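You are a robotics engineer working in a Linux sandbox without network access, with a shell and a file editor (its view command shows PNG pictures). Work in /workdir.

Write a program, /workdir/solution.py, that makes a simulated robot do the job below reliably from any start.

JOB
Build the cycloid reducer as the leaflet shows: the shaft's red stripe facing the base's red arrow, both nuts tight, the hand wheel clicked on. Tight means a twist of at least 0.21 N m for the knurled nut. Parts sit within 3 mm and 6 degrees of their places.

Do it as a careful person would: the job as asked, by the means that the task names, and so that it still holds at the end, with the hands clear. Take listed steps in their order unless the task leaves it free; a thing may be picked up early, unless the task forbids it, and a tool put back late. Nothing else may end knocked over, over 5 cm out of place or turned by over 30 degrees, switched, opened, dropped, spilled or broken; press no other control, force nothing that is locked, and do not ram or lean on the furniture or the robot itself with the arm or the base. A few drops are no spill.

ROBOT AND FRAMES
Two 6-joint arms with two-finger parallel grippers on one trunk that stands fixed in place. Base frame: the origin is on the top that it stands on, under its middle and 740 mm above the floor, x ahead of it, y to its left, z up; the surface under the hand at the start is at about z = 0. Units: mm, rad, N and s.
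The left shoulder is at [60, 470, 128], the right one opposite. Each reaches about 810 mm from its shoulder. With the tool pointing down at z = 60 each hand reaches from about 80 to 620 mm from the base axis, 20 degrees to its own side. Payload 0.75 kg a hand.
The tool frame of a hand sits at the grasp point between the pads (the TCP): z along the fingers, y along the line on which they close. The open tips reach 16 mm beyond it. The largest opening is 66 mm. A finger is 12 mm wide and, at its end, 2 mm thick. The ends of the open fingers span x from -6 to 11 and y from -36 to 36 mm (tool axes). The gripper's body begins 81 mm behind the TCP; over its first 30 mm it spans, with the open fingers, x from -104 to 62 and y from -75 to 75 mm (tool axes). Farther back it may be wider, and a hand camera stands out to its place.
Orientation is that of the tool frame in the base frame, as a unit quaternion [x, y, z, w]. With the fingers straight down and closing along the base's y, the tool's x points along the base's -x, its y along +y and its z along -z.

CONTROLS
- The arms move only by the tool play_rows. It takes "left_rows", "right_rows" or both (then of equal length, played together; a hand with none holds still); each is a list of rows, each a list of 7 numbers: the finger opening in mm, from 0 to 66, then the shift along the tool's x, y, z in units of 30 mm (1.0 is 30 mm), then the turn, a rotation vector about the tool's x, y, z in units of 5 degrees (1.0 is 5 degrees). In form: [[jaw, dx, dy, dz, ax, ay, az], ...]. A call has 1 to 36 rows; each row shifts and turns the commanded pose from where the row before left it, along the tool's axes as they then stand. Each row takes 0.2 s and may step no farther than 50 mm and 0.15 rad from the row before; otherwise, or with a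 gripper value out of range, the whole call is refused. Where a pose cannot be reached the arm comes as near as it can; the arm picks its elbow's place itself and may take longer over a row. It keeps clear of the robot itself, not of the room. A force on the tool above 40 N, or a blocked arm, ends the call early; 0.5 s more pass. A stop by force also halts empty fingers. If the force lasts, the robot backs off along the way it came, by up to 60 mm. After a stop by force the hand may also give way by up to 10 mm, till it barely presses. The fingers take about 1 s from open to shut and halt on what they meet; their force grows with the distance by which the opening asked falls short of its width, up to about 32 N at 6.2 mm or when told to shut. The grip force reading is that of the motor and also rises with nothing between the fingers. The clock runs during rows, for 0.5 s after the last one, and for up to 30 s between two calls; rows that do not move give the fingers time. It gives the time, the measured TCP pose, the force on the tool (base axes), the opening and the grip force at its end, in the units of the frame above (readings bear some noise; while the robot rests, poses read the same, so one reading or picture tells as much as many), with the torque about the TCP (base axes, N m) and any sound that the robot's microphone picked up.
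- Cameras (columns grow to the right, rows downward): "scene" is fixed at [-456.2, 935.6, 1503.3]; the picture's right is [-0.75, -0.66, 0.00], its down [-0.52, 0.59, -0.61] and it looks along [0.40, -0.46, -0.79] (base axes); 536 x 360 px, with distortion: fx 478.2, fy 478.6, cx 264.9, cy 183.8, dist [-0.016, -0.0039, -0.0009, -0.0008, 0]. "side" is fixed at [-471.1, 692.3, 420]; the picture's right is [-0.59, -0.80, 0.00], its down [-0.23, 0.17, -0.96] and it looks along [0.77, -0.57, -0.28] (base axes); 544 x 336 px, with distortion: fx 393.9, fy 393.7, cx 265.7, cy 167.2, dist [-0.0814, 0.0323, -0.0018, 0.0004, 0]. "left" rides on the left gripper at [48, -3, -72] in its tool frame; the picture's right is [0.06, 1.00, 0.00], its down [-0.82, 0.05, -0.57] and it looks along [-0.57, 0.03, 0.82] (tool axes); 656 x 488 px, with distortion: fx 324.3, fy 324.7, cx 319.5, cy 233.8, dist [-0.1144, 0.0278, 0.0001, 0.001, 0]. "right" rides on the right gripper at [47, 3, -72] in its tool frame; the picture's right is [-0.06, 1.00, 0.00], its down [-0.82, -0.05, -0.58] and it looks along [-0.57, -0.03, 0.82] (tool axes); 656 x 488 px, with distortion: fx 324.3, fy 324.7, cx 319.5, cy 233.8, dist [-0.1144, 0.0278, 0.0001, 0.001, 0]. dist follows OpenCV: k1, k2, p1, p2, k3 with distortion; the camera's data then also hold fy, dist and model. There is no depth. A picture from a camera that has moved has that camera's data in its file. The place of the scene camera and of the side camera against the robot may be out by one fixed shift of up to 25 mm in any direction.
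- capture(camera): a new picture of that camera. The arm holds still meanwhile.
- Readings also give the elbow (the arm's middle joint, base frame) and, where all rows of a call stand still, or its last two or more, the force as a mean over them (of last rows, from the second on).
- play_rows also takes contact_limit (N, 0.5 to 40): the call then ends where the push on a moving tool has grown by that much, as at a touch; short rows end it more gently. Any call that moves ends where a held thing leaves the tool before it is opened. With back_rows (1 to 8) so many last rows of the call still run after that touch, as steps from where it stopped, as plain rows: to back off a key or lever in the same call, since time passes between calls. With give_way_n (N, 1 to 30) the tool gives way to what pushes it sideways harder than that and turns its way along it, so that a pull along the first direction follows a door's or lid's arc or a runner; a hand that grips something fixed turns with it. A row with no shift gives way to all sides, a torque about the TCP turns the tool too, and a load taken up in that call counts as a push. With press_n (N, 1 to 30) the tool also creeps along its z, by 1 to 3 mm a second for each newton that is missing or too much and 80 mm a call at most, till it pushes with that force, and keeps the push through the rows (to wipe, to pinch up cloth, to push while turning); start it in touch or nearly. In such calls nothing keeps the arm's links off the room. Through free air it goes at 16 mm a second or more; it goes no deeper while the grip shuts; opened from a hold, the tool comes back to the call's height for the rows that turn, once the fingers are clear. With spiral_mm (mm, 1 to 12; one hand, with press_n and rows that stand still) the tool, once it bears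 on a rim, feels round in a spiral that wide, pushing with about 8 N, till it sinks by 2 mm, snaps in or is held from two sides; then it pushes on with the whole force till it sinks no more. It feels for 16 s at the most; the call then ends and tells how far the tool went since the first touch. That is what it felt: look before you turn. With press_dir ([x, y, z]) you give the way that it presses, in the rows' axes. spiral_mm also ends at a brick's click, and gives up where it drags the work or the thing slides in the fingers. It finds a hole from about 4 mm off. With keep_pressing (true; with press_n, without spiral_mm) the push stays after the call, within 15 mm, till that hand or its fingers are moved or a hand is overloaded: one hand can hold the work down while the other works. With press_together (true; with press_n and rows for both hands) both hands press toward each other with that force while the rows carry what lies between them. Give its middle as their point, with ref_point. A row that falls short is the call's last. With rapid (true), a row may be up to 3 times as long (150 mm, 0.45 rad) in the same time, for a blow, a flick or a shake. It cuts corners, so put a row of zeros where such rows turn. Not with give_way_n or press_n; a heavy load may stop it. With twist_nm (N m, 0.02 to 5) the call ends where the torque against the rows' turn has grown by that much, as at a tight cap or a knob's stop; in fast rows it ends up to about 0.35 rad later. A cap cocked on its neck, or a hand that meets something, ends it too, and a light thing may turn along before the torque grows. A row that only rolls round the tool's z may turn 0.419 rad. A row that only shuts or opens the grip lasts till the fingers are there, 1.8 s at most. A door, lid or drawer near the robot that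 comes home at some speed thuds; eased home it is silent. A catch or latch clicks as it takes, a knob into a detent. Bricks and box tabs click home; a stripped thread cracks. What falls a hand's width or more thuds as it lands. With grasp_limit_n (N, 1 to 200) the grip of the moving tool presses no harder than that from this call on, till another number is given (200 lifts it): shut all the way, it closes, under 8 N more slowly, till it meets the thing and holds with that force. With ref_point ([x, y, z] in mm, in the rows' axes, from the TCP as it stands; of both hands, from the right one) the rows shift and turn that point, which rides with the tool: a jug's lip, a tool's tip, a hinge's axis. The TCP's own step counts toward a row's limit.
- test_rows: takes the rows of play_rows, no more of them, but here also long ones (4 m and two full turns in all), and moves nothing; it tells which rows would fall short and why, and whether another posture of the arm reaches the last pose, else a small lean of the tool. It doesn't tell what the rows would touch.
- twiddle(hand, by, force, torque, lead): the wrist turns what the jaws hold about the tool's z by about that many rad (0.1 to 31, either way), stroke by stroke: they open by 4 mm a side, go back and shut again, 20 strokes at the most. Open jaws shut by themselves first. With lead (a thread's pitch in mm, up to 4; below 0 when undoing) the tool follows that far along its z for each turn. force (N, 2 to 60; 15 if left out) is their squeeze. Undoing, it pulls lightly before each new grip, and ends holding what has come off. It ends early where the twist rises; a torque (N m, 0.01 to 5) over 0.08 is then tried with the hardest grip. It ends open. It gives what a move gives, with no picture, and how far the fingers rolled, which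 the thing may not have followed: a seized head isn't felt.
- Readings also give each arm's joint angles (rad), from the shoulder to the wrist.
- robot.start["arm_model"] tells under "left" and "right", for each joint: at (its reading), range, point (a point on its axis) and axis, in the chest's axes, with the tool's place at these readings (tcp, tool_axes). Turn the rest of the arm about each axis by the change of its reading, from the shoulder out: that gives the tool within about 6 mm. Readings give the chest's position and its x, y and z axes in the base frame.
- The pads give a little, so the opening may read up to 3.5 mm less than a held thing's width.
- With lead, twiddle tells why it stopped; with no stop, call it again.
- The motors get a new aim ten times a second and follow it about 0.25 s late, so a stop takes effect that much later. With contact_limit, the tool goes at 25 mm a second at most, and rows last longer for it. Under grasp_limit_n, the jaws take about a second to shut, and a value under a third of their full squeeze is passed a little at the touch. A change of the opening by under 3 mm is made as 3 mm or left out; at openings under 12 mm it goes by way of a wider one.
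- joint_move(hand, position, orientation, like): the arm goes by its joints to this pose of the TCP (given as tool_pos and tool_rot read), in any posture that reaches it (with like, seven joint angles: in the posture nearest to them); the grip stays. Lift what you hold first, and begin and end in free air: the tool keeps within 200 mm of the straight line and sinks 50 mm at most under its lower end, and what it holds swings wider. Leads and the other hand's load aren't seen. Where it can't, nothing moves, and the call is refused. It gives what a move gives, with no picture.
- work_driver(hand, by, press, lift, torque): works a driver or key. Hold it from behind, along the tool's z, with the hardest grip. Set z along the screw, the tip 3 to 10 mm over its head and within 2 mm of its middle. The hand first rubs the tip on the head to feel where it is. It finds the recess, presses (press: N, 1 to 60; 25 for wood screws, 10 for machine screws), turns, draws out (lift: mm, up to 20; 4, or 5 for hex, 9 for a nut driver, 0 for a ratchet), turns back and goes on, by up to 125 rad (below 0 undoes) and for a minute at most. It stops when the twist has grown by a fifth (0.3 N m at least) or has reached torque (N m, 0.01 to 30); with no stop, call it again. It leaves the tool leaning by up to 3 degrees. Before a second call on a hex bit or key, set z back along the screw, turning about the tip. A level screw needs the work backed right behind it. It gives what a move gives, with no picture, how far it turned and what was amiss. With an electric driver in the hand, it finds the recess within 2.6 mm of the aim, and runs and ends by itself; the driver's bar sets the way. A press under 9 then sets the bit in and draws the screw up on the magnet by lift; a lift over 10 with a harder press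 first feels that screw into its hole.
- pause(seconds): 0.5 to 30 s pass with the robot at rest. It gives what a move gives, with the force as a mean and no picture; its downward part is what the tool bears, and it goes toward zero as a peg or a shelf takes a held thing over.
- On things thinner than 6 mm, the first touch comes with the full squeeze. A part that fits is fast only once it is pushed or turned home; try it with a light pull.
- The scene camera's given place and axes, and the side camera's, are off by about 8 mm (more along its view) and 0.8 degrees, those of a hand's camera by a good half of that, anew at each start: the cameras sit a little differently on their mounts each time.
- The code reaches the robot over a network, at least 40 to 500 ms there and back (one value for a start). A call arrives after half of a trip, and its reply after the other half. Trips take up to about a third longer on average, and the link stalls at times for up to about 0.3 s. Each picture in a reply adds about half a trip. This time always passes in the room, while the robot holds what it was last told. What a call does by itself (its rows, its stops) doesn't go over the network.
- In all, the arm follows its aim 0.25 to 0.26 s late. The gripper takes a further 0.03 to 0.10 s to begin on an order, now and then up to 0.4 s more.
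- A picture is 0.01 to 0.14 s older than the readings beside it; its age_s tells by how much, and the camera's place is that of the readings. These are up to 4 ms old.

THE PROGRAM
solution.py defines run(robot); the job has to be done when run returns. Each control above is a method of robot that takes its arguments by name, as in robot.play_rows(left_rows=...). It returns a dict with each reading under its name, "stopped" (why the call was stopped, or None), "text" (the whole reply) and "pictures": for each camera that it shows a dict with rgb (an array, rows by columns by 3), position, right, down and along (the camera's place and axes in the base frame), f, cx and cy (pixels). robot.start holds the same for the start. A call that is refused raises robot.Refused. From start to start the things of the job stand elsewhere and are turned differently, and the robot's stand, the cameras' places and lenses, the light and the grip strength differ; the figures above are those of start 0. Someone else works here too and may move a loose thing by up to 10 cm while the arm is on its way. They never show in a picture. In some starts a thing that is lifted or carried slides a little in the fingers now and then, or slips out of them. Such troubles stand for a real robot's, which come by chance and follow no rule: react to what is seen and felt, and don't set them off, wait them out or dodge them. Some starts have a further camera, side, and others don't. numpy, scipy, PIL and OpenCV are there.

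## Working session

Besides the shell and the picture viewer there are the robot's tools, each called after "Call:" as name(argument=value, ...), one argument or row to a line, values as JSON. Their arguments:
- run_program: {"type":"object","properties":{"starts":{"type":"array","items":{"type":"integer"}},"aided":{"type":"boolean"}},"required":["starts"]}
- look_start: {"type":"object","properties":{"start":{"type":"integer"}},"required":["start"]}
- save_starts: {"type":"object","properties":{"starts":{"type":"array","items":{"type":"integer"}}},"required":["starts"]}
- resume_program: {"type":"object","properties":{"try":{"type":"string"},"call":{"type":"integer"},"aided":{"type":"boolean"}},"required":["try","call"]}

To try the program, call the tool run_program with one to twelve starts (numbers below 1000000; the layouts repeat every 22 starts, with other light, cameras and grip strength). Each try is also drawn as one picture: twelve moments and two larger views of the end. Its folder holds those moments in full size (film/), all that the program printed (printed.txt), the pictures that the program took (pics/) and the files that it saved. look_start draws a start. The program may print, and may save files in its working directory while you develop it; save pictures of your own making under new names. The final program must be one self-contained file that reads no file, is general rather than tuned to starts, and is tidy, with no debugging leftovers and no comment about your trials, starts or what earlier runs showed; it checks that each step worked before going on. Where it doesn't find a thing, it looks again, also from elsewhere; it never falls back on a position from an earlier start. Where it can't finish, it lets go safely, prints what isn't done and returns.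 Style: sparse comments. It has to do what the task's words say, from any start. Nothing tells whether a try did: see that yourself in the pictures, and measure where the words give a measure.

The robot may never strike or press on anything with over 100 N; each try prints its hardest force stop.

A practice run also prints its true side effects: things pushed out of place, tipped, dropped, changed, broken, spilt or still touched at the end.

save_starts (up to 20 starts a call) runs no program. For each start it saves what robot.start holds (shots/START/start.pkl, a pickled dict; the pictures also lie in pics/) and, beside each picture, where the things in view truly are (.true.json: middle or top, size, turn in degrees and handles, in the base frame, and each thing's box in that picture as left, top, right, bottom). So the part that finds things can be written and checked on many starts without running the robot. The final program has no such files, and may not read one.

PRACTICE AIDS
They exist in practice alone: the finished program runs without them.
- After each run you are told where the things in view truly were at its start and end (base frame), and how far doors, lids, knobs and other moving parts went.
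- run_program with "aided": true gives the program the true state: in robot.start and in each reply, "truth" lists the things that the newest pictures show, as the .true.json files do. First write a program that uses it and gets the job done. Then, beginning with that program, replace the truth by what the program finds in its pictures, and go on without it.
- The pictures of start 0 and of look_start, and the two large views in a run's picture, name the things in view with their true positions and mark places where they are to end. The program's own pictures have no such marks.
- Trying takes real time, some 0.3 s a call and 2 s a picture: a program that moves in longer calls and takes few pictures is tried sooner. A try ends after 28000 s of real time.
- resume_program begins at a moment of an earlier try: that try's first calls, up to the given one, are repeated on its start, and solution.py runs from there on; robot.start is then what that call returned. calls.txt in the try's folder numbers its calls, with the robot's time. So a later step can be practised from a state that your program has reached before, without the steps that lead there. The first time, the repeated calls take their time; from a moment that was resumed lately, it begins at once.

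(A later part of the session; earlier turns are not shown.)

```bash
cd /workdir && ls && wc -l src/*.py && cat tmp/a7.py && cat src/41_spot.py
```

```text
dev
pics
runs
shots
solution.py
src
start0
tmp
  101 src/00_geom.py
  252 src/10_vision.py
  136 src/20_parts.py
  260 src/30_arm.py
  100 src/40_find.py
  136 src/41_spot.py
  189 src/50_plan.py
  175 src/60_cell.py
  256 src/70_hold.py
  262 src/80_job.py
 1867 total
import sys; sys.path.insert(0,'/workdir/dev')
from core import *
f='runs/016_start106'; d=log_of(f); ims=[]
caps=[i+1 for i,l in enumerate(d['log']) if l['name']=='capture' and i>54][:8]
for n in caps:
    job,v=view_at(f,n); t=time.time()
    S=spot_fallen(v,SHAFT,job.is_free); U=spot_parts(v,[SHAFT])
    print(n,round(time.time()-t,1),[(s.at.round(),round(s.merit,2),round(s.lean),round(math.degrees(azimuth(s.pose[:,2])))) for s in S+U])
    if S:
        s=max(S,key=lambda s:s.merit); ims.append(draw(v,SHAFT.whole,s.pose,3,box=130))
cv2.imwrite('tmp/v.png',np.hstack(ims[:4]))

def colour_masks(view):
    u, v, light = np.moveaxis(tints(view), 2, 0)
    red = (u < -0.9) & (v > -0.3)
    grey = (u < -0.24) & (abs(v) < 0.22) & ~red
    masks = dict(red=red, yellow=(v < -0.25) & (u < -0.05), green=(v < -0.25) & (u >= -0.05), blue=(v > 0.2) & ~red,
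                 grey=grey, dark=grey & (light < 0.25), white=grey & (light > 0.1), steel=grey | red, table=np.hypot(u, v) < 0.25)
    return {name: mask & (view.hidden == 0) for name, mask in masks.items()}


def seeds(view, mask, kind, z):
    """Places where a patch of a part's colour and size lies at the height z."""
    if kind is BAR:
        middle, merit = find_rectangle(view, 188, 40, 20)
        return [middle[:2, 3]] if merit > 0.9 else []
    laid, grid = plan_view(view, mask.astype(np.float32), z, 2.5)
    size = kind.radius / 2.5
    dense = cv2.GaussianBlur(laid, (0, 0), 0.7 * size)
    if kind is TUBE:
        labels, count = ndimage.label(dense > 0.3)
        return [grid[labels == i][:, :2].mean(0) for i in range(1, count + 1)]
    merit = dense - cv2.GaussianBlur(laid, (0, 0), 1.5 * size)
    return grid[(merit == ndimage.maximum_filter(merit, int(size) * 2 + 1)) & (merit > 0.22 * kind.share)][:, :2]


def table_around(view, masks, kind, pose, gap):
    """The share of bare table on a band round a part."""
    def grown(by):
        return view.silhouette(kind.shape.solids + (0, 0, by, 0, 0), pose) > 0
    band = grown(gap + 5) & ~grown(gap) & (view.hidden == 0)
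    return masks["table"][band].mean() if band.any() else 0


def redness(view, pose):
    """From 0 to 1: how red the picture is where a shaft at this pose shows its marks."""
    marks = SHAFT_MARKS[unhidden(SHAFT_MARKS, apply(inv(pose), view.camera[:3, 3]), SHAFT.shape.solids)]
    uv = view.pixels(apply(pose, marks))
    col, row = np.round(uv[view.shows(uv)]).astype(int).T
    return (np.clip((-tints(view)[row, col, 0] - 0.45) / 0.3, 0, 1).sum() + 0.3) / (len(col) + 1)


def fit_upright(view, kind, guess):
    """A part's fit near a place, whichever way it is turned."""
    reach = float(np.clip(1500 / norm(guess[:3, 3] - view.camera[:3, 3]), 4, 10))
    spread, reaches = (6, 6, 1, 0, 0, 10 if kind.symmetry else 0), (reach, 4, 3, 2, 2)
    if kind is SHAFT:
        cam = view.search(SHAFT_CAM, guess, (6, 6, 1, 0, 0, 0), nearby(4), 0.8, reaches).pose
        fits = [view.fit(kind.shape, cam @ frame(R=rz(a)) @ frame((0, THROW, 0)), (2, 2, 1, 0, 0, 8), (3, 2, 2)) for a in YAWS]
        return max(fits, key=lambda f: f.score + 0.5 * redness(view, f.pose))
    if kind.symmetry:
        turns = np.radians(np.arange(0, 360 / kind.symmetry, 10.3))
        guess = max((view.fit(kind.shape, guess @ frame(R=rz(a)), spread, reaches[:4]) for a in turns), key=lambda f: f.score).pose
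    return view.search(kind.shape, guess, spread, nearby(min(4, kind.radius / 3)), 0.8, reaches)


def fit_fallen(view, kind, guess, rest):
    """A part's fit near a place as it lies in the pose `rest`, whichever way it points."""
    reach = float(np.clip(2000 / norm(guess[:3, 3] - view.camera[:3, 3]), 5, 10))
    shape, spread = Posed(kind.whole, rest), (6, 6, 1, 0, 2 * (kind is SHAFT), 10)
    rough = max((view.fit(shape, guess @ frame(R=rz(a)), spread, (reach, 4, 3)) for a in YAWS), key=lambda f: f.score)
    fit = view.search(shape, rough.pose, spread, nearby(3), 0.8, (5, 3, 2, 2))
    return Fit(fit.pose @ rest, fit.x, fit.score, fit.count)


def judge(view, masks, kind, fit):
    """From 0 to 1: how well edges, colour and surroundings speak for this part at this pose."""
    body = view.silhouette(kind.shape.solids, fit.pose) > 0
    shown = body & (view.hidden == 0)
    in_sight = view.shows(view.pixels(apply(fit.pose, kind.shape.fixed[:, :3]))).mean()
    if in_sight < 0.6 or not shown.any() or (kind.colour != "blue" and masks["blue"][shown].mean() > 0.12):
        return 0
    merit = fit.score * min(1, masks[kind.colour][shown].mean() / kind.share) * min(1, in_sight / 0.85)
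    if kind is SHAFT and fit.pose[2, 2] > 0.9:
        merit *= min(1, 0.5 + redness(view, fit.pose))
    return merit * min(1, table_around(view, masks, kind, fit.pose, 8 if kind is BAR else 2) / 0.6)


def guesses(view, masks, kind, rest, expected):
    """Places on the table where a part may be in the pose `rest`; with `expected`, only those near it."""
    places = list(seeds(view, masks[kind.colour], kind, apply(rest, (0, 0, kind.middle))[2]))
    if expected is not None:
        places = [at for at in places if norm(at - expected) < 20] + [expected]
    for at, level in itertools.product(places, {kind.level, 0}):
        guess = frame((*at, level))
        way = guess[:3, 3] - view.camera[:3, 3]
        if norm(way) < 580 and norm(way[:2]) < -1.4 * way[2] and table_around(view, masks, kind, guess @ rest, 8) > 0.3:
            yield guess


def spot_parts(view, kinds, expected=None):
    """The upright parts of these kinds that a picture shows on the table."""
    masks = colour_masks(view)
    fits = [(kind, fit_upright(view, kind, guess)) for kind in kinds for guess in guesses(view, masks, kind, frame(), expected)]
    spots = [Part(kind, fit.pose, judge(view, masks, kind, fit)) for kind, fit in fits]
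    return [spot for spot in spots if spot.merit > 0.45]


def spot_fallen(view, kind, is_free, expected=None):
    """The fallen parts of this kind that a picture shows on free places of the table."""
    masks = colour_masks(view)
    rests = [kind.lying(lean, roll) for lean in kind.leans for roll in range(0, 360, 90 if kind is SHAFT else 360)]
    fits = [fit_fallen(view, kind, guess, rest) for rest in rests
            for guess in guesses(view, masks, kind, rest, expected) if is_free(guess[:2, 3])]
    spots = [Part(kind, fit.pose, 0.92 * judge(view, masks, kind, fit)) for fit in fits]
    return [spot for spot in spots if spot.merit > 0.45]


def find_leaflet(views):
    """Upright cylinders that hold the leaning leaflet: found by the white strip whose foot borders on the table."""
    xs, ys = np.arange(400, 720, 5), np.arange(-600, 600, 5)
    grid = np.dstack([*np.meshgrid(xs, ys), np.zeros((len(ys), len(xs)))]).reshape(-1, 3)
    white, table = np.zeros((2, len(grid)), bool)
    for view in views:
        uv = view.pixels(grid)
        shown = view.shows(uv) & (apply(inv(view.camera), grid)[:, 2] > 100)
        col, row = np.round(uv[shown]).astype(int).T
        white[shown] |= colour_masks(view)["white"][row, col]
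        table[shown] |= foreign(view)[row, col] < -0.9
    shape = (len(ys), len(xs))
    labels, count = ndimage.label(ndimage.binary_opening(
        ndimage.binary_closing(white.reshape(shape), iterations=3) & ~table.reshape(shape), iterations=2))
    if count == 0:
        return np.zeros((0, 5))
    sheet = labels == np.bincount(labels.ravel())[1:].argmax() + 1
    y, x = ys[sheet.any(1)], xs[sheet.argmax(1)][sheet.any(1)]
    pairs = [(i, j) for i in range(0, len(y), 3) for j in range(i + 8, len(y), 3)]
    slopes = [(i, (x[j] - x[i]) / (y[j] - y[i])) for i, j in pairs]
    straight = [(abs(x - x[i] - s * (y - y[i])) < 9) for i, s in slopes if abs(s) < 0.8]
    if not straight:
        return np.zeros((0, 5))
    foot = max(straight, key=np.sum)
    slope, offset = np.polyfit(y[foot], x[foot], 1)
    back = np.array([1, -slope]) / math.hypot(1, slope)
    return np.array([(*((offset + slope * t, t) + back * d), 20, 0, 1.45 * (d - 5))
                     for t in np.arange(y[foot].min() + 5, y[foot].max() + 10, 20) for d in range(20, 190, 20)])
```

View /workdir/tmp/v.png

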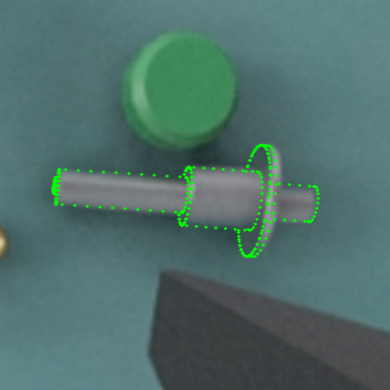

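```bash
cd /workdir && cat src/00_geom.py src/10_vision.py src/20_parts.py
```

```text
"""Builds the cycloid reducer with two arms, guided by the hand cameras. Units: mm, N; angles as named."""
import itertools
import math

import cv2
import numpy as np
from scipy import ndimage
from scipy.optimize import least_squares, linear_sum_assignment
from scipy.spatial.transform import Rotation

norm = np.linalg.norm


class Trouble(Exception):
    """A step did not work."""


# ---------------------------------------------------------------- geometry

def ry(a):
    c, s = math.cos(a), math.sin(a)
    return np.array([[c, 0, s], [0, 1, 0], [-s, 0, c]])


def rz(a):
    c, s = math.cos(a), math.sin(a)
    return np.array([[c, -s, 0], [s, c, 0], [0, 0, 1]])


def rotation(vector):
    return cv2.Rodrigues(np.asarray(vector, float))[0]


def rotvec(R):
    return Rotation.from_matrix(R).as_rotvec()


def frame(p=(0, 0, 0), R=np.eye(3)):
    T = np.eye(4)
    T[:3, :3], T[:3, 3] = R, p
    return T


def inv(T):
    return frame(-T[:3, :3].T @ T[:3, 3], T[:3, :3].T)


def apply(T, X):
    return np.asarray(X, float) @ T[:3, :3].T + T[:3, 3]


def twist(x):
    """The pose for a shift in mm and a rotation vector in degrees."""
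    return frame(x[:3], rotation(np.radians(x[3:6])))


def untwist(T):
    return np.r_[T[:3, 3], np.degrees(rotvec(T[:3, :3]))]


def shifted(T, x=0.0, y=0.0, z=0.0):
    return frame((x, y, z)) @ T


def heading(T):
    return math.atan2(T[1, 0], T[0, 0])


def levelled(T, z=0.0):
    return frame((T[0, 3], T[1, 3], z), rz(heading(T)))


def azimuth(v):
    return math.atan2(v[1], v[0])


def tipped(v, angle):
    """The rotation that swings a downward axis toward the level direction v."""
    return rotation(np.array([v[1], -v[0], 0]) * angle / max(math.hypot(v[0], v[1]), 1e-9))


def wrap(a, period=2 * math.pi):
    return (a + period / 2) % period - period / 2


def polar(r, a):
    return np.array([r * math.cos(a), r * math.sin(a)])


def downward(yaw, tilt=0.0):
    """Tool axes with the fingers down, tipped by `tilt` toward `yaw`; the camera is on the far side from `yaw`."""
    return rz(yaw) @ ry(math.pi - tilt)


def between(A, B, step=30.0, turn=0.11):
    """Poses along the straight way from A (left out) to B."""
    spin = rotvec(A[:3, :3].T @ B[:3, :3])
    way = B[:3, 3] - A[:3, 3]
    n = int(max(norm(way) / step, norm(spin) / turn)) + 1
    return [frame(A[:3, 3] + way * i / n, A[:3, :3] @ rotation(spin * i / n)) for i in range(1, n + 1)]


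# ---------------------------------------------------------------- edge models
# An edge row holds a point, its tangent, a point on the inner side, and +1/-1 if that side is the brighter/darker one.
# A solid row is an upright cylinder: x, y, radius, bottom, top.

NO_EDGES = np.zeros((0, 10))


def ring(r, z, at=(0, 0), n=24, bright=0):
    a = (np.arange(n) + 0.5) * 2 * np.pi / n
    fixed = np.tile([at[0], at[1], z, bright], (n, 1))
    return np.c_[at[0] + r * np.cos(a), at[1] + r * np.sin(a), np.full(n, z), -np.sin(a), np.cos(a), 0 * a, fixed]


def line(a, b, inside, n=10, bright=0):
    a, b = np.array(a, float), np.array(b, float)
    t = (np.arange(n) + 0.5) / n
    return np.c_[a + t[:, None] * (b - a), np.tile(np.r_[(b - a) / norm(b - a), inside, bright], (n, 1))]


def outline(corners, z, n):
    P = np.c_[corners, np.full(len(corners), z)]
    return np.vstack([line(a, b, P.mean(0), n) for a, b in zip(P, np.roll(P, -1, axis=0))])


def flanks(solid, eye):
    x, y, r, z0, z1 = solid
    far = math.hypot(eye[0] - x, eye[1] - y)
    if far < 1.5 * r:
        return NO_EDGES
    toward, half = math.atan2(eye[1] - y, eye[0] - x), math.acos(r / far)
    sides = [polar(r, toward + s * half) + (x, y) for s in (-1, 1)]
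    n = int(np.clip((z1 - z0) / 3, 1, 10))
    return np.vstack([line((*p, z0), (*p, z1), (x, y, (z0 + z1) / 2), n) for p in sides])


def unhidden(X, eye, solids):
    """Which points have a free line of sight to the eye."""
    D = eye - X
    rise = np.where(abs(D[:, 2:]) < 1e-6, 1e-6, D[:, 2:])
    ta, tb = (solids[:, 3] + 0.05 - X[:, 2:]) / rise, (solids[:, 4] - 0.05 - X[:, 2:]) / rise
    t0, t1 = np.clip(np.minimum(ta, tb), 0, 1), np.clip(np.maximum(ta, tb), 0, 1)
    rel = solids[None, :, :2] - X[:, None, :2]
    t = np.clip((rel * D[:, None, :2]).sum(2) / np.maximum((D[:, :2] ** 2).sum(1), 1e-9)[:, None], t0, t1)
    miss = norm(rel - t[:, :, None] * D[:, None, :2], axis=2)
    return ~((t1 > t0) & (miss < solids[:, 2] - 0.3)).any(1)


def carried(E, T):
    return np.c_[apply(T, E[:, :3]), E[:, 3:6] @ T[:3, :3].T, apply(T, E[:, 6:9]), E[:, 9]]


class Shape:
    """A body of upright cylinders. `turned` ones show rims and flanks, `plain` ones only hide what is behind."""

    def __init__(self, turned=(), marks=(), plain=()):
        self.turned = np.array(turned, float).reshape(-1, 5)
        self.plain = np.array(plain, float).reshape(-1, 5)
        self.solids = np.vstack([self.turned, self.plain])
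        self.marks = np.vstack([NO_EDGES, *marks])
        rims = [ring(r, z, (x, y), int(16 + 1.2 * r)) for x, y, r, z0, z1 in self.turned for z in (z0, z1)]
        self.fixed = np.vstack([self.marks, *rims])

    def edges(self, eye):
        E = np.vstack([self.fixed, *(flanks(solid, eye) for solid in self.turned)])
        return E[unhidden(E[:, :3], eye, self.solids)]

    def plus(self, other, T):
        """This shape with another one standing upright at T."""
        def moved(solids):
            foot = apply(T, solids[:, [0, 1, 3]])
            return np.c_[foot[:, :2], solids[:, 2], foot[:, 2], solids[:, 4] + T[2, 3]]
        return type(self)(np.vstack([self.turned, moved(other.turned)]), [self.marks, carried(other.marks, T)],
                          np.vstack([self.plain, moved(other.plain)]))


class Posed:
    """A shape at the pose T in another frame."""

    def __init__(self, shape, T):
        self.shape, self.T = shape, T

    def edges(self, eye):
        return carried(self.shape.edges(apply(inv(self.T), eye)), self.T)


class Fingers:
    """The outline of both fingers in the tool frame."""
    CORNERS = np.array([(12.81, 10.97, -5), (7.77, 0.19, 19.92), (8.33, -0.06, 15.96), (-1.2, -0.1, 15.99),
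                        (-19.02, 4.87, -32.97)])

    def __init__(self, gap):
        self.sides = [(self.CORNERS + (0, gap / 2, 0)) * (1, s, 1) for s in (-1, 1)]

    def edges(self, eye):
        lines = []
        for back, front, a, b, inner in self.sides:
            inside = (a + back + inner) / 3
            lines += [line(0.95 * front + 0.05 * back, back, inside, 30, -1),
                      line(0.85 * a + 0.15 * b, 0.9 * b + 0.1 * a, inside, 10, -1),
                      line(0.97 * b + 0.03 * inner, inner, inside, 30, -1)]
        return np.vstack(lines)


# ---------------------------------------------------------------- pictures

class Lens:
    def __init__(self, picture):
        self.f = np.array([picture["f"], picture.get("fy", picture["f"])])
        self.c = np.array([picture["cx"], picture["cy"]])
        self.dist = np.array(picture.get("dist", np.zeros(5)), float)
        h, w = picture["rgb"].shape[:2]
        K = np.array([[self.f[0], 0, self.c[0]], [0, self.f[1], self.c[1]], [0, 0, 1]])
        pixels = np.dstack(np.meshgrid(np.arange(w), np.arange(h))).reshape(-1, 1, 2).astype(np.float32)
        flat = cv2.undistortPointsIter(pixels, K, self.dist, None, None, (cv2.TERM_CRITERIA_COUNT, 12, 0))
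        self.rays = np.dstack([flat.reshape(h, w, 2), np.ones((h, w), np.float32)])

    def project(self, X):
        z = np.maximum(X[:, 2], 1)
        x, y = X[:, 0] / z, X[:, 1] / z
        k1, k2, p1, p2, k3 = self.dist
        r2 = np.minimum(x * x + y * y, 2.5)
        g = 1 + r2 * (k1 + r2 * (k2 + r2 * k3))
        return np.c_[x * g + 2 * p1 * x * y + p2 * (r2 + 2 * x * x),
                     y * g + p1 * (r2 + 2 * y * y) + 2 * p2 * x * y] * self.f + self.c


def camera_pose(picture):
    u, _, v = np.linalg.svd(np.array([picture["right"], picture["down"], picture["along"]]).T)
    return frame(picture["position"], u @ v)


class Fit:
    """A shape's pose as found in a picture; `score` is the share of its edges that are there."""

    def __init__(self, pose, x, score=0.0, count=0, information=None):
        self.pose, self.x, self.score, self.count, self.information = pose, x, score, count, information


class View:
    """A hand camera's picture. `tool` and `camera` are the best guesses of where they truly were."""

    def __init__(self, arm, picture):
        self.arm, self.lens, self.rgb, self.gap, self.q = arm, arm.lens, picture["rgb"], arm.gap, arm.q
        self.soft = cv2.GaussianBlur(np.sqrt(self.rgb.astype(np.float32) + 4), (0, 0), 0.7)
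        self.hidden = np.zeros(self.rgb.shape[:2], np.uint8)
        self.tints = None

    @property
    def tool(self):
        return self.arm.true_pose(self.q)

    @property
    def camera(self):
        return self.tool @ self.arm.mount

    def pixels(self, X):
        return self.lens.project(apply(inv(self.camera), X))

    def hide_fingers(self):
        for corners in Fingers(self.gap).sides:
            back, front, a, b, inner = apply(inv(self.arm.mount), corners)
            covered = True
            for p, q in ((back, front), (a, b), (b, inner)):
                normal = np.cross(p, q)
                normal *= np.sign(normal @ (back + a + inner)) / norm(normal)
                covered = covered & (self.lens.rays @ normal.astype(np.float32) > -0.011)
            self.hidden[covered] = 1
        return self

    def silhouette(self, solids, T):
        mask = np.zeros_like(self.hidden)
        for x, y, r, z0, z1 in solids:
            X = apply(inv(self.camera) @ T, np.vstack([ring(r, z, (x, y))[:, :3] for z in (z0, z1)]))
            if X[:, 2].min() > 5:
                hull = cv2.convexHull(np.round(np.clip(self.lens.project(X), -2000, 2000) * 8).astype(np.int32))
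                cv2.fillConvexPoly(mask, hull, 1, shift=3)
        return mask

    def hide(self, solids, T):
        self.hidden |= cv2.dilate(self.silhouette(solids, T), np.ones((7, 7), np.uint8))

    def shows(self, uv, margin=3):
        h, w = self.hidden.shape
        i = np.clip(np.round(uv), 0, (w - 1, h - 1)).astype(int)
        inside = (uv > margin).all(1) & (uv < (w - 1 - margin, h - 1 - margin)).all(1)
        return inside & (self.hidden[i[:, 1], i[:, 0]] == 0)

    def match(self, E, T, reach):
        """For each model edge in sight: the picture's edge near it, the normal and a weight."""
        X = apply(T, E[:, :3])
        uv = self.lens.project(X)
        ok = self.shows(uv) & (X[:, 2] > 20)
        E, uv = E[ok], uv[ok]
        if len(E) < 8:
            return None
        along = self.lens.project(apply(T, E[:, :3] + 0.2 * E[:, 3:6])) - uv
        along /= np.maximum(norm(along, axis=1), 1e-9)[:, None]
        out = np.c_[along[:, 1], -along[:, 0]]
        out *= np.where(((uv - self.lens.project(apply(T, E[:, 6:9]))) * out).sum(1) < 0, -1, 1)[:, None]
        steps = np.arange(-reach - 1.5, reach + 1.51, 0.5)
        profile = 0
        for k in (-1, 0, 1):
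            P = (uv[:, None] + steps[None, :, None] * out[:, None] + k * along[:, None]).astype(np.float32)
            profile = profile + cv2.remap(self.soft, P, None, cv2.INTER_LINEAR, borderMode=cv2.BORDER_REPLICATE) / 3
        slope, steps = profile[:, 2:] - profile[:, :-2], steps[1:-1]
        light = slope.mean(2)
        colour = norm(slope - light[..., None], axis=2)
        m = np.where(E[:, 9:] == 0, np.sqrt(light ** 2 + 2 * colour ** 2), np.maximum(-light * E[:, 9:], 0))
        peak = (m[:, 1:-1] >= m[:, :-2]) & (m[:, 1:-1] > m[:, 2:])
        merit = np.where(peak, m[:, 1:-1], 0) * np.exp(-0.5 * (steps[1:-1] / (0.7 * reach)) ** 2)
        i, j = np.arange(len(E)), merit.argmax(1) + 1
        a, b, c = m[i, j - 1], m[i, j], m[i, j + 1]
        weight = np.where(merit.max(1) > 0, np.clip((b - 0.08) / 0.3, 0, 1), 0)
        offset = np.where(weight > 0, steps[j] + 0.25 * (a - c) / np.minimum(a - 2 * b + c, -1e-6), 0)
        return E[:, :3], uv + offset[:, None] * out, out, weight

    def fit(self, shape, guess, spread, reaches=(6, 4, 3, 2, 2), start=None):
        """Lays a shape's edges on the picture's. `spread` is how far the guess may be off along and about its axes."""
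        spread = np.array(spread, float)
        free = np.flatnonzero(spread)
        prior = 1 / spread[free] ** 2
        x = np.zeros(6) if start is None else np.array(start, float)
        seen_from = inv(self.camera) @ guess
        for reach in reaches:
            T = seen_from @ twist(x)
            found = self.match(shape.edges(inv(T)[:3, 3]), T, reach)
            if found is None:
                return Fit(guess, x)
            X, uv, out, weight = found
            tries = [x, *(x + 0.01 * np.eye(6)[free])]
            r, *others = [((self.lens.project(apply(seen_from @ twist(y), X)) - uv) * out).sum(1) for y in tries]
            J = (np.array(others) - r).T / 0.01
            step = np.zeros(len(free))
            for i in range(6):
                W = weight / (1 + ((r + J @ step) / max(0.6, 0.5 * reach * 0.8 ** i)) ** 2) ** 2
                step = -np.linalg.solve((J.T * W) @ J + np.diag(prior), (J.T * W) @ r + prior * x[free])
            x[free] += step
        good = (weight > 0.3) & (abs(r + J @ step) < 0.8)
        return Fit(guess @ twist(x), x, good.mean(), len(good), (J.T * W) @ J)

    def search(self, shape, guess, spread, starts, enough, reaches=(10, 7, 4, 3, 2, 2)):
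        """The best fit from several starting points."""
        best = Fit(guess, np.zeros(6))
        for start in starts:
            fit = self.fit(shape, guess, spread, reaches, start)
            if fit.score * min(1, fit.count / 40) > best.score * min(1, best.count / 40):
                best = fit
            if best.score > enough:
                break
        return best


# ---------------------------------------------------------------- the kit
# The base's frame: the origin lies on the table under the bearing seat, x runs along the studs, the arrow is at -y.

PINS = [polar(50, k * math.pi / 4) for k in range(8)]
STUDS = [np.array([-80.0, 0]), np.array([80.0, 0])]
PLATE = [(99.7, 66), (-99.7, 66), (-99.7, -77.8), (99.7, -77.8)]
THROW = 3.0
CAM = (0, -THROW)


class BaseShape(Shape):
    def edges(self, eye):
        sides = []
        for a, b in zip(PLATE, PLATE[1:] + PLATE[:1]):
            faces_eye = (b[0] - a[0]) * (eye[1] - a[1]) < (b[1] - a[1]) * (eye[0] - a[0])
            z = 5.3 if faces_eye else 13.6
            sides.append(line((*a, z), (*b, z), (0, 0, z), 30))
        E = np.vstack(sides)
        return np.vstack([super().edges(eye), E[unhidden(E[:, :3], eye, self.solids)]])


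def bare_base():
    marks = [ring(21, 18.8, n=48, bright=1), ring(15.25, 18.8, n=40, bright=-1)]
    marks += [line((0, -57, 13.6), (x, -70, 13.6), (0, -66, 13.6), 8) for x in (-7.1, 7.1)]
    marks += [ring(3.35, 88, at, 14) for at in STUDS]
    plain = [(*at, 4, 13.6, 88) for at in STUDS]
    for at in PINS:
        marks += [ring(4, 48.2, at, 14, 1), ring(6.15, 32, at, 16, 1)]
        plain += [(*at, 4, 32, 48.2), (*at, 6.15, 13.6, 32)]
    return BaseShape(marks=marks, plain=plain)


def lobes(z, n=112):
    """The disc's cycloid outline, with a valley toward +x."""
    t = (np.arange(n) + 0.5) * 2 * np.pi / n
    path = 50 * np.exp(1j * t) - THROW * np.exp(8j * t)
    along = 50j * np.exp(1j * t) - 8j * THROW * np.exp(8j * t)
    along /= abs(along)
    path += 7.6j * along
    return np.c_[path.real, path.imag, np.full(n, z), along.real, along.imag, 0 * t, np.tile((0, 0, z, 0), (n, 1))]


class Kind:
    """A sort of part, upright with its foot at z = 0.

    `share` of its picture has its colour, around the height `middle`; it waits at the height `level`. The fingers
    close on `width` with their tips at the height `grip`. `symmetry` counts its equal turns, 0 for a round one.
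    After a fall its axis leans by one of `leans` (degrees).
    """

    def __init__(self, name, shape, colour, share, middle, height, radius, width=0, grip=0, count=1, symmetry=0, level=0,
                 leans=()):
        self.name, self.shape, self.colour, self.share, self.middle = name, shape, colour, share, middle
        self.height, self.radius, self.width, self.grip = height, radius, width, grip
        self.count, self.symmetry, self.level, self.leans = count, symmetry, level, leans
        self.whole = Shape(shape.solids, [shape.marks])
        self.hull = np.vstack([ring(r, z, (x, y), 12)[:, :3] for x, y, r, *ends in shape.solids for z in ends])

    def lying(self, lean, roll=0):
        """The pose on the table with the axis leaning toward +x and the middle over the origin."""
        T = frame(R=ry(math.radians(lean)) @ rz(math.radians(roll))) @ frame((0, 0, -self.middle))
        return shifted(T, z=-apply(T, self.hull)[:, 2].min())


BEARING = Kind("bearing", Shape([(0, 0, 15, 1, 17)], [ring(6.15, 17), ring(8.8, 18), ring(12.6, 18, n=32)]),
               "blue", 0.15, middle=18, height=18, radius=15, width=30, grip=9, leans=(90,))
POINTER = outline([(0, -4.55), (2.95, 3.1), (-2.95, 3.1)], 88, 10)
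SHAFT_END = Shape(marks=[POINTER, ring(6, 86.8, n=20)], plain=[(0, 0, 6, 70, 86.8)])
SHAFT_CAM = Shape(marks=[ring(19, 19, n=48), ring(10, 42.4, n=28, bright=1)], plain=[(0, 0, 10, 19, 42.4), (0, 0, 6, 43, 88)])
SHAFT_MARKS = np.array([(0, -18, 19.1), (1.5, -15.5, 19.1), (-1.5, -15.5, 19.1), (0, -16.5, 19.1), (0, 1, 88), (0, -1.5, 88),
                        (0, -6.1, 55), (0, -6.1, 65), (0, -6.1, 75)])
SHAFT = Kind("shaft", Shape([(0, 0, 6, 43.4, 86.8)],
                            [ring(19, 19, CAM, 48), ring(10, 42.4, CAM, 28, 1),
                             outline([(0, -21.2), (4.6, -13.9), (-4.6, -13.9)], 19, 6), POINTER],
                            [(0, 0, 6, 0, 17), (*CAM, 19, 17, 19), (*CAM, 10, 19, 42.4)]),
             "steel", 0.4, middle=21, height=88, radius=19, width=12, grip=62, symmetry=1, leans=(100,))
ROLLER = Kind("roller", Shape([(0, 0, 7, 1, 17)], [ring(4.25, 17, n=16)]),
              "yellow", 0.5, middle=11, height=18, radius=7, width=14, grip=5, count=8, leans=(90,))
BUSH = Kind("bush", Shape([(0, 0, 14, 0.5, 23.5)], [ring(10.4, 22.7, n=28)]),
            "white", 0.2, middle=23, height=24, radius=14, width=28, grip=11, leans=(90,))
DISC = Kind("disc", Shape([(0, 0, 19.6, 9.6, 23)], [lobes(9.5), ring(13.6, 24, n=32)], [(0, 0, 40.5, 0.5, 9.5)]),
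            "red", 0.7, middle=7, height=24, radius=46, width=39, grip=13, symmetry=7)
TUBE = Kind("tube", Shape([(0, 0, 9, 0.7, 47.3)], [ring(4.35, 47.3, n=16)]),
            "blue", 0.7, middle=27, height=48, radius=9, width=18, grip=33, count=2, leans=(90,))
BAR = Kind("bar", Shape(marks=[outline([(94, 18), (-94, 18), (-94, -18), (94, -18)], 10, 24), ring(9.5, 10, n=32),
                               *(ring(4.5, 10, at, 20) for at in STUDS)],
                        plain=[(x, 0, 18, 0, 10) for x in range(-76, 77, 19)]),
           "grey", 0.7, middle=5, height=10, radius=96, width=36, grip=2.5, symmetry=2, level=12)
GUIDE = Kind("guide", Shape([(0, 0, 9.1, 0.7, 10), (0, 0, 14, 10.3, 21.3)], [ring(6.3, 21.3, n=20)]),
             "yellow", 0.6, middle=16, height=22, radius=14, width=28, grip=13.5, leans=(63, 90, 179))
NUT = Kind("nut", Shape([(0, 0, 13.8, 5, 15.7)], [ring(3.95, 16.2, n=16)]),
           "dark", 0.5, middle=12, height=17, radius=14, width=28, grip=6, count=2, leans=(90, 179))
WHEEL = Kind("wheel", Shape([(0, 0, 10.8, 0.5, 16.5), (0, 0, 19.05, 16.5, 25.1)], [ring(16.1, 28.3, n=36)]),
             "green", 0.6, middle=22, height=29, radius=19, width=38, grip=15, leans=(63, 90, 179))
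STAND = Kind("stand", Shape(marks=[outline([(30.2, 18.3), (-30.2, 18.3), (-30.2, -18.3), (30.2, -18.3)], 21, 14), ring(6, 21)],
                            plain=[(x, y, 11, 0, 21) for x in (-20, 0, 20) for y in (-8, 8)]),
             "white", 0.6, middle=19, height=22, radius=36, symmetry=2)
REST = Kind("bar's rest", Shape(plain=[(x, 0, 25, 0, 20 if abs(x) == 48 else 12) for x in range(-48, 49, 16)]),
            "white", 0, middle=12, height=20, radius=75, count=0)
KINDS = (BEARING, SHAFT, ROLLER, BUSH, DISC, TUBE, BAR, GUIDE, NUT, WHEEL, STAND)


def columns(solids, T):
    """Posed solids as obstacles: columns on the table with x, y, radius and top."""
    foot, head, slant = apply(T, solids[:, [0, 1, 3]]), apply(T, solids[:, [0, 1, 4]]), norm(T[:2, 2])
    top = np.maximum(foot, head)[:, 2] + slant * solids[:, 2] + 1
    return np.vstack([np.c_[(head + t * (foot - head))[:, :2], solids[:, 2], top] for t in np.linspace(0, 1, 1 + int(4 * slant))])


class Part:
    """A loose thing on the table."""

    def __init__(self, kind, pose, merit=1.0):
        self.kind, self.pose, self.merit = kind, pose, merit
        self.checked, self.tried = False, []

    @property
    def at(self):
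        return apply(self.pose, (0, 0, self.kind.middle))[:2]

    @property
    def lean(self):
        return math.degrees(math.acos(np.clip(self.pose[2, 2], -1, 1)))

    @property
    def fallen(self):
        return self.lean > 30

    def failures(self, arm, axes):
        """The cost of the grasps much like this one that have failed."""
        return sum(30 for other, R in self.tried if other is arm and norm(R - axes) < 0.42)

    def columns(self):
        return columns(self.kind.shape.solids, self.pose)
```

```bash
cd /workdir && cat src/30_arm.py src/40_find.py
```

```text
# ---------------------------------------------------------------- arms

OPEN = 66.0
STICKY = np.array([0, 0, 0.007, 0.004, 0, 0.003])
JOINT_RANGE = np.array([(-2.9, 2.9), (-1.5, 1.38), (0.3, 2.84), (-2.9, 2.9), (0.3, 2.14), (-2.98, 2.98)])


class Arm:
    """One arm. Poses given to it are true ones: it allows for its reading errors and for the joints' friction."""

    def __init__(self, robot, name):
        self.robot, self.name, self.side = robot, name, 1 if name == "left" else -1
        model = robot.start["arm_model"][name]
        points = np.array(model["point"])
        self.shoulder = points[1] + robot.start["chest position"]
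        self.links = norm(np.diff([points[1], points[3], points[5], model["tcp"]], axis=0), axis=1)
        self.errors = np.zeros(10)
        self.drag = np.zeros((2, 6))
        self.snaps = 0
        self.read(robot.start)
        self.aim, self.lost, self.jaw = self.q.copy(), True, min(OPEN, self.gap)
        picture = robot.start["pictures"][name]
        self.lens = Lens(picture)
        self.listed_mount = self.mount = inv(self.fk(self.q)) @ camera_pose(picture)
        self.mount_fits = []
        self.check_mount(View(self, picture))

    def fk(self, q):
        upper = rz(q[0]) @ ry(q[1])
        fore = upper @ ry(q[2])
        hand = fore @ rz(q[3]) @ ry(q[4]) @ rz(q[5])
        return frame(self.shoulder + self.links @ [upper[:, 2], fore[:, 2], hand[:, 2]], hand)

    def ik(self, T):
        upper, fore, hand = self.links
        w = T[:3, 3] - hand * T[:3, 2] - self.shoulder
        elbow = math.acos(np.clip((w @ w - upper ** 2 - fore ** 2) / (2 * upper * fore), -1, 1))
        waist = math.atan2(w[1], w[0])
        shoulder = (math.atan2(math.hypot(w[0], w[1]), w[2])
                    - math.atan2(fore * math.sin(elbow), upper + fore * math.cos(elbow)))
        R = (rz(waist) @ ry(shoulder + elbow)).T @ T[:3, :3]
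        return np.array([waist, shoulder, elbow, math.atan2(R[1, 2], R[0, 2]), math.acos(np.clip(R[2, 2], -1, 1)),
                         math.atan2(R[2, 1], -R[2, 0])])

    @staticmethod
    def load(q):
        """Roughly the weight that bears on each joint."""
        pitch = q[1] + q[2]
        hand = ry(pitch) @ rz(q[3]) @ ry(q[4])
        elbow = math.sin(pitch) + 0.25 * hand[0, 2]
        return np.array([0, elbow + 1.4 * math.sin(q[1]), elbow, -math.sin(pitch) * hand[1, 2], -hand[2, 0], 0])

    def bend(self, q, errors=None):
        errors = self.errors if errors is None else errors
        return errors[:6] + np.r_[0, errors[6:], 0] * self.load(q)

    def true_pose(self, q, errors=None):
        return self.fk(q + self.bend(q, errors))

    def joints(self, T):
        q = self.ik(T)
        return q - self.bend(q - self.bend(q))

    def slack(self, T):
        """Radians by which the joints keep inside their ranges at this pose."""
        q = self.joints(T)
        return min((q - JOINT_RANGE[:, 0]).min(), (JOINT_RANGE[:, 1] - q).min())

    def read(self, reply):
        self.reply = reply
        self.snaps += any(sound in str(reply.get("heard")) for sound in ("snap", "click"))
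        turn = Rotation.from_quat(reply[self.name + "_tool_rot"]).as_matrix()
        self.q = self.ik(frame(reply[self.name + "_tool_pos"], turn))
        self.gap = reply[self.name + "_finger_gap"]
        return reply

    @property
    def pose(self):
        return self.true_pose(self.q)

    @property
    def torque(self):
        """N m against a clockwise turn, seen from above."""
        return self.reply[self.name + "_wrist_torque"][2]

    def look(self):
        return View(self, self.robot.capture(camera=self.name)["pictures"][self.name])

    def eased(self, T):
        """The pose, tipped outward about the TCP as far as the arm needs to reach it."""
        tip = tipped(T[:3, 3] - self.shoulder, 0.02)
        for _ in range(45):
            q = self.joints(T)
            if q[2] > JOINT_RANGE[2, 0] and q[4] < JOINT_RANGE[4, 1]:
                break
            T = frame(T[:3, 3], tip @ T[:3, :3])
        return T

    def arc(self, A, B):
        """Poses from A to B on a swing about the waist, the wrist rolling the way that its range allows."""
        def spun(T, waist, roll):
            return frame(self.shoulder, rz(waist)) @ frame(-self.shoulder) @ T @ frame(R=rz(roll))
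        a, b = self.ik(A)[[0, 5]], self.ik(B)[[0, 5]]
        A0, B0 = spun(A, *-a), spun(B, *-b)
        spin = rotvec(A0[:3, :3].T @ B0[:3, :3])
        radius = max(norm(T[:2, 3] - self.shoulder[:2]) for T in (A, B))
        length = math.hypot(norm(B0[:3, 3] - A0[:3, 3]), radius * (b[0] - a[0]))
        n = int(max(length / 38, (norm(spin) + abs(b[0] - a[0] - b[1] + a[1])) / 0.125, abs(b[1] - a[1]) / 0.2)) + 1
        poses = []
        for t in np.r_[(np.arange(n) + 0.4) / n, 1 - 0.15 / n, 1]:
            T = frame(A0[:3, 3] + t * (B0[:3, 3] - A0[:3, 3]), A0[:3, :3] @ rotation(t * spin))
            poses.append(self.eased(spun(T, *(a + t * (b - a)))))
        return poses

    def lag(self, q):
        """How far each joint trails its aim when it rises (first row) and when it falls."""
        weight = self.load(q)[1]
        middle = np.array([0, 13.4 * weight, 5.5, 0, 0, 0])
        half = np.array([3, 7 + 7 * abs(weight), 8, 2.5, 4, 3])
        return np.array([middle - half, middle + half]) / 1000 + self.drag

    def send(self, rows, **options):
        """Plays rows; False if they were cut short, which leaves the commanded pose unknown."""
        for i in range(0, len(rows), 36):
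            part = [[float(v) for v in row] for row in rows[i:i + 36]]
            reply = self.read(self.robot.play_rows(**{self.name + "_rows": part}, **options))
            if reply["stopped"] or "out of reach" in reply["text"] or "press_n" in options:
                self.aim, self.lost = self.q - self.lag(self.q).mean(0), True
                return False
        return True

    def play(self, aims, jaws=None, **options):
        rows, T = [], self.fk(self.aim)
        for aim, jaw in zip(aims, jaws or [self.jaw] * len(aims)):
            for step in between(T, self.fk(aim), 49, 0.145):
                d = untwist(inv(T) @ step)
                rows.append([jaw, *d[:3] / 30, *d[3:] / 5])
                T = step
            self.aim, self.jaw = aim, jaw
        return self.send(rows, **options)

    def roll(self, to, step, jaw, **options):
        """Sets the fingers, then turns the last joint alone."""
        if self.lost:
            self.resync()
        way = to - self.aim[5]
        n = int(abs(way) / step) + 1
        rows = [[jaw, 0, 0, 0, 0, 0, 0]] * (jaw != self.jaw) + [[jaw, 0, 0, 0, 0, 0, math.degrees(way / n) / 5]] * n
        self.aim, self.jaw = np.r_[self.aim[:5], to], jaw
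        return self.send(rows, **options)

    def press(self, force, rows=3, **options):
        """Pushes straight down by feel."""
        self.send([[self.jaw, 0, 0, 0, 0, 0, 0]] * rows, press_n=force, press_dir=(-self.pose[2, :3]).tolist(), **options)

    def shove(self, rows):
        """Drives straight down against what it touches, till the robot's force limit ends the move."""
        self.send([[self.jaw, *(-0.2 * self.pose[2, :3]), 0, 0, 0]] * rows)
        self.lost = True

    def resync(self):
        """Makes the commanded pose known again."""
        self.aim = self.q - self.lag(self.q).mean(0)
        T = self.fk(self.aim)
        try:
            self.read(self.robot.joint_move(hand=self.name, position=T[:3, 3].tolist(),
                                            orientation=Rotation.from_matrix(T[:3, :3]).as_quat().tolist()))
        except self.robot.Refused:
            self.aim = self.q.copy()
        self.lost = False

    def lead(self, goals):
        """Aims that pull the joints through these angles against their friction."""
        aims, at, trail = [], self.q, self.q - self.aim
        for q in goals:
            lag = self.lag(q)
            trail = np.where(q > at + 0.0008, lag[0], np.where(q < at - 0.0008, lag[1], np.clip(trail, *lag)))
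            at = np.where(abs(q - at) > 0.0008, q, at)
            aims.append(at - trail)
        return aims

    def paced(self, goals):
        """More steps where the elbow is nearly straight: its speed there would read as a large force."""
        path = [self.q]
        for q in goals:
            n = int(abs(q[2] - path[-1][2]) / (0.26 * math.sin(max(q[2] + path[-1][2], 0.4) / 4))) + 1
            path += list(np.linspace(path[-1], q, n + 1)[1:])
        return path[1:]

    def track(self, goals, jaw=None, jaw_after=0):
        """Moves through these joint angles and comes to rest; False if the move was cut short."""
        if self.lost:
            self.resync()
        aims, jaw_after = self.lead(self.paced(goals)), len(self.paced(goals[:jaw_after]))
        aims += [aims[-1], aims[-1], goals[-1] - self.lag(goals[-1]).mean(0)]
        return self.play(aims, [self.jaw if jaw is None or i < jaw_after else jaw for i in range(len(aims))])

    def follow(self, poses, jaw=None, jaw_after=0):
        return self.track([self.joints(T) for T in poses], jaw, jaw_after)

    def swung(self, q, point, z):
        """These joint angles with the shoulder turned so that a point of the tool is at the height z."""
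        q = q.copy()
        for _ in range(2):
            at = apply(self.true_pose(q), point)
            q[1] += (at[2] - z) / norm(at[:2] - self.shoulder[:2])
        return q

    def dip(self, point, z):
        """Brings a point of the tool to a height by the shoulder alone; friction keeps the other joints exact."""
        start = apply(self.pose, point)[2]
        return self.track([self.swung(self.q, point, h) for h in np.linspace(start, z, 2 + int(abs(start - z) / 3))[1:]])

    def settle(self, goal, point=(0, 0, 16), within=1.2, above=0.0, height=2.0, yaw=1.0, tries=3):
        """Corrects by the readings till a dip by `above` would put a point of the tool where `goal` has it."""
        target, wanted, fine = apply(goal, point), self.joints(goal), np.eye(6)[[0, 1, 4]]
        for _ in range(tries):
            landed = self.true_pose(self.swung(self.q, point, target[2]))
            high = apply(self.pose, point)[2] - target[2] - above
            turn = np.degrees(rotvec(landed[:3, :3] @ goal[:3, :3].T))
            note("    settle", apply(landed, point)[:2] - target[:2], high, turn)
            if norm(apply(landed, point) - target) < within and abs(high) < height and norm(turn) < 1 and abs(turn[2]) < yaw:
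                break
            q = np.where(abs(wanted - self.q) < STICKY, self.q, wanted)
            at = np.array([apply(self.true_pose(q + d), point) for d in (0, *fine / 1000)])
            q = self.swung(q + np.linalg.solve((at[1:] - at[0]).T, target - at[0]) @ fine / 1000, point, target[2] + above)
            if abs(q[1] - self.q[1]) * norm(target[:2] - self.shoulder[:2]) < height:
                q[1] = self.q[1]
            error = q - self.q
            if not self.track([q]):
                return False
            self.drag[(error < 0).astype(int), np.arange(6)] += (abs(error) > 0.0008) * np.clip(0.5 * (self.q - q), -0.003, 0.003)
            self.drag = np.clip(self.drag, -0.012, 0.012)
        return True

    def glide(self, goal, step=8.0, jaw=None):
        return self.follow([self.eased(T) for T in between(self.pose, goal, step)], jaw)

    def grip(self, jaw, **options):
        return self.play([self.aim], [jaw], **options)

    def release(self, jaw, rise):
        """Stops pushing, opens and rises."""
        if self.lost:
            self.resync()
        slack = self.q - self.lag(self.q).mean(0)
        self.play([slack] * 3, [self.jaw, self.jaw, jaw])
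        return self.glide(shifted(self.pose, z=rise), 10)

    def check_mount(self, view):
        """Refines where the camera sits by the fingers' outline."""
        shifts = sorted(itertools.product((-4, 0, 4), (-4, 0, 4), (-8, 0, 8)), key=norm)
        spread = (5, 3, 5, 0.3, 0.3, 0.3)
        starts = [(*s, 0, 0, 0) for s in (shifts[:1] if self.mount_fits else shifts)]
        fit = view.search(Fingers(view.gap), view.tool, spread, starts, 0.9, (14, 10, 6, 4, 3, 2))
        if fit.score > 0.8:
            self.mount_fits.append(untwist(inv(self.listed_mount) @ inv(fit.pose) @ view.camera))
            self.mount = self.listed_mount @ twist(np.median(self.mount_fits, axis=0))


# ---------------------------------------------------------------- finding things

ON_TABLE = (6, 6, 0, 0, 0, 0)


def tints(view):
    """Per pixel, against the table's own colour: log green/red, log blue/green and log brightness."""
    if view.tints is None:
        r, g, b = np.moveaxis(2 * np.log(view.soft), 2, 0)
        tint = np.dstack([g - r, b - g, g])
        some = tint[::4, ::4][view.hidden[::4, ::4] == 0]
        teal = some[(some[:, 0] > 0.22) & (abs(some[:, 1]) < 0.3)]
        view.tints = tint - np.median(teal if len(teal) > 200 else some, axis=0)
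    return view.tints


def foreign(view):
    """From -1 on the bare table to 1 on anything else."""
    tint = tints(view)
    return np.clip((np.hypot(tint[..., 0], tint[..., 1]) - 0.25) / 0.1, -1, 1).astype(np.float32)


def plan_view(view, values, z, step=4):
    """A picture's values laid out on the level z, 0 where it shows nothing; and the places of the cells."""
    eye = view.camera[:3, 3]
    offsets = np.arange(-500, 501, step)
    grid = np.dstack([*np.meshgrid(eye[0] + offsets, eye[1] + offsets), np.full((len(offsets),) * 2, z)])
    X = apply(inv(view.camera), grid.reshape(-1, 3))
    uv = view.lens.project(X)
    shown = (view.shows(uv) & (X[:, 2] > 0.5 * norm(X[:, :2], axis=1))).reshape(grid.shape[:2])
    laid = cv2.remap(values, uv.reshape(*shown.shape, 2).astype(np.float32), None, cv2.INTER_LINEAR)
    return laid * shown, grid


def find_rectangle(view, length, width, z):
    """Where something of this size stands out best from the table around it: pose and merit up to 2."""
    laid, grid = plan_view(view, foreign(view), z)
    x, y = np.meshgrid(*[np.arange(-160, 161, 4)] * 2)
    best = (0, None)
    for yaw in np.radians(np.arange(0, 180, 5)):
        out = np.maximum(abs(x * math.cos(yaw) + y * math.sin(yaw)) - length / 2,
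                         abs(y * math.cos(yaw) - x * math.sin(yaw)) - width / 2)
        inside, band = out < -2, (out > 6) & (out < 26)
        kernel = (inside / inside.sum() - band / band.sum()).astype(np.float32)
        merit = cv2.filter2D(laid, -1, kernel, borderType=cv2.BORDER_CONSTANT)
        i = np.unravel_index(merit.argmax(), merit.shape)
        if merit[i] > best[0]:
            best = (merit[i], frame((*grid[i][:2], 0), rz(yaw)))
    return best[1], best[0]


def nearby(step):
    return [(x * step, y * step, 0, 0, 0, 0) for x, y in sorted(itertools.product((0, -1, 1), repeat=2), key=norm)]


def find_base(view, shape):
    """The base's fit in a picture, from no knowledge of its place; None if it isn't there."""
    middle, merit = find_rectangle(view, 200, 144, 10)
    if merit < 0.9:
        return None
    fits = []
    for turn in (0, math.pi):
        guess = middle @ frame(R=rz(turn)) @ frame((0, 6, 0))
        rough = view.search(shape, guess, (10, 10, 10, 2, 2, 4), nearby(6), 0.75)
        fits.append(view.fit(shape, rough.pose, (10, 10, 20, 5, 5, 4), (4, 3, 2, 2)))
    fit = max(fits, key=lambda f: f.score)
    return fit if fit.score > 0.6 and fit.count > 200 else None


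class Sighting:
    """The base as one picture shows it, in the camera's frame."""

    def __init__(self, view, fit):
        self.arm, self.q, self.seen = view.arm, view.q, inv(view.camera) @ fit.pose
        doubt = np.linalg.inv(fit.information + 1e-4 * np.eye(6)) + np.diag([0.3, 0.3, 0.3, 0.1, 0.1, 0.1]) ** 2
        self.weight = np.linalg.cholesky(np.linalg.inv(doubt)).T

    def base(self, errors=None):
        return self.arm.true_pose(self.q, errors) @ self.arm.mount @ self.seen


def calibrate(arms, sightings):
    """Fits the arms' reading errors so that all sightings agree on one level base; returns its pose."""
    spread = np.radians([0.5, 0.6, 0.6, 2, 2.5, 2.5, 0.2, 0.2, 0.6, 0.6])
    first = sightings[0].base()

    def unpack(x):
        return ({arm: x[3 + 10 * i:13 + 10 * i] * spread for i, arm in enumerate(arms)},
                frame((first[0, 3] + x[0], first[1, 3] + x[1], 0), rz(heading(first) + x[2] / 50)))

    def misses(x):
        errors, base = unpack(x)
        return np.concatenate([x[3:], *(s.weight @ untwist(inv(base) @ s.base(errors[s.arm])) for s in sightings)])

    errors, base = unpack(least_squares(misses, np.zeros(3 + 10 * len(arms)), loss="soft_l1", f_scale=2).x)
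    for arm in arms:
        arm.errors = errors[arm]
    return base
```

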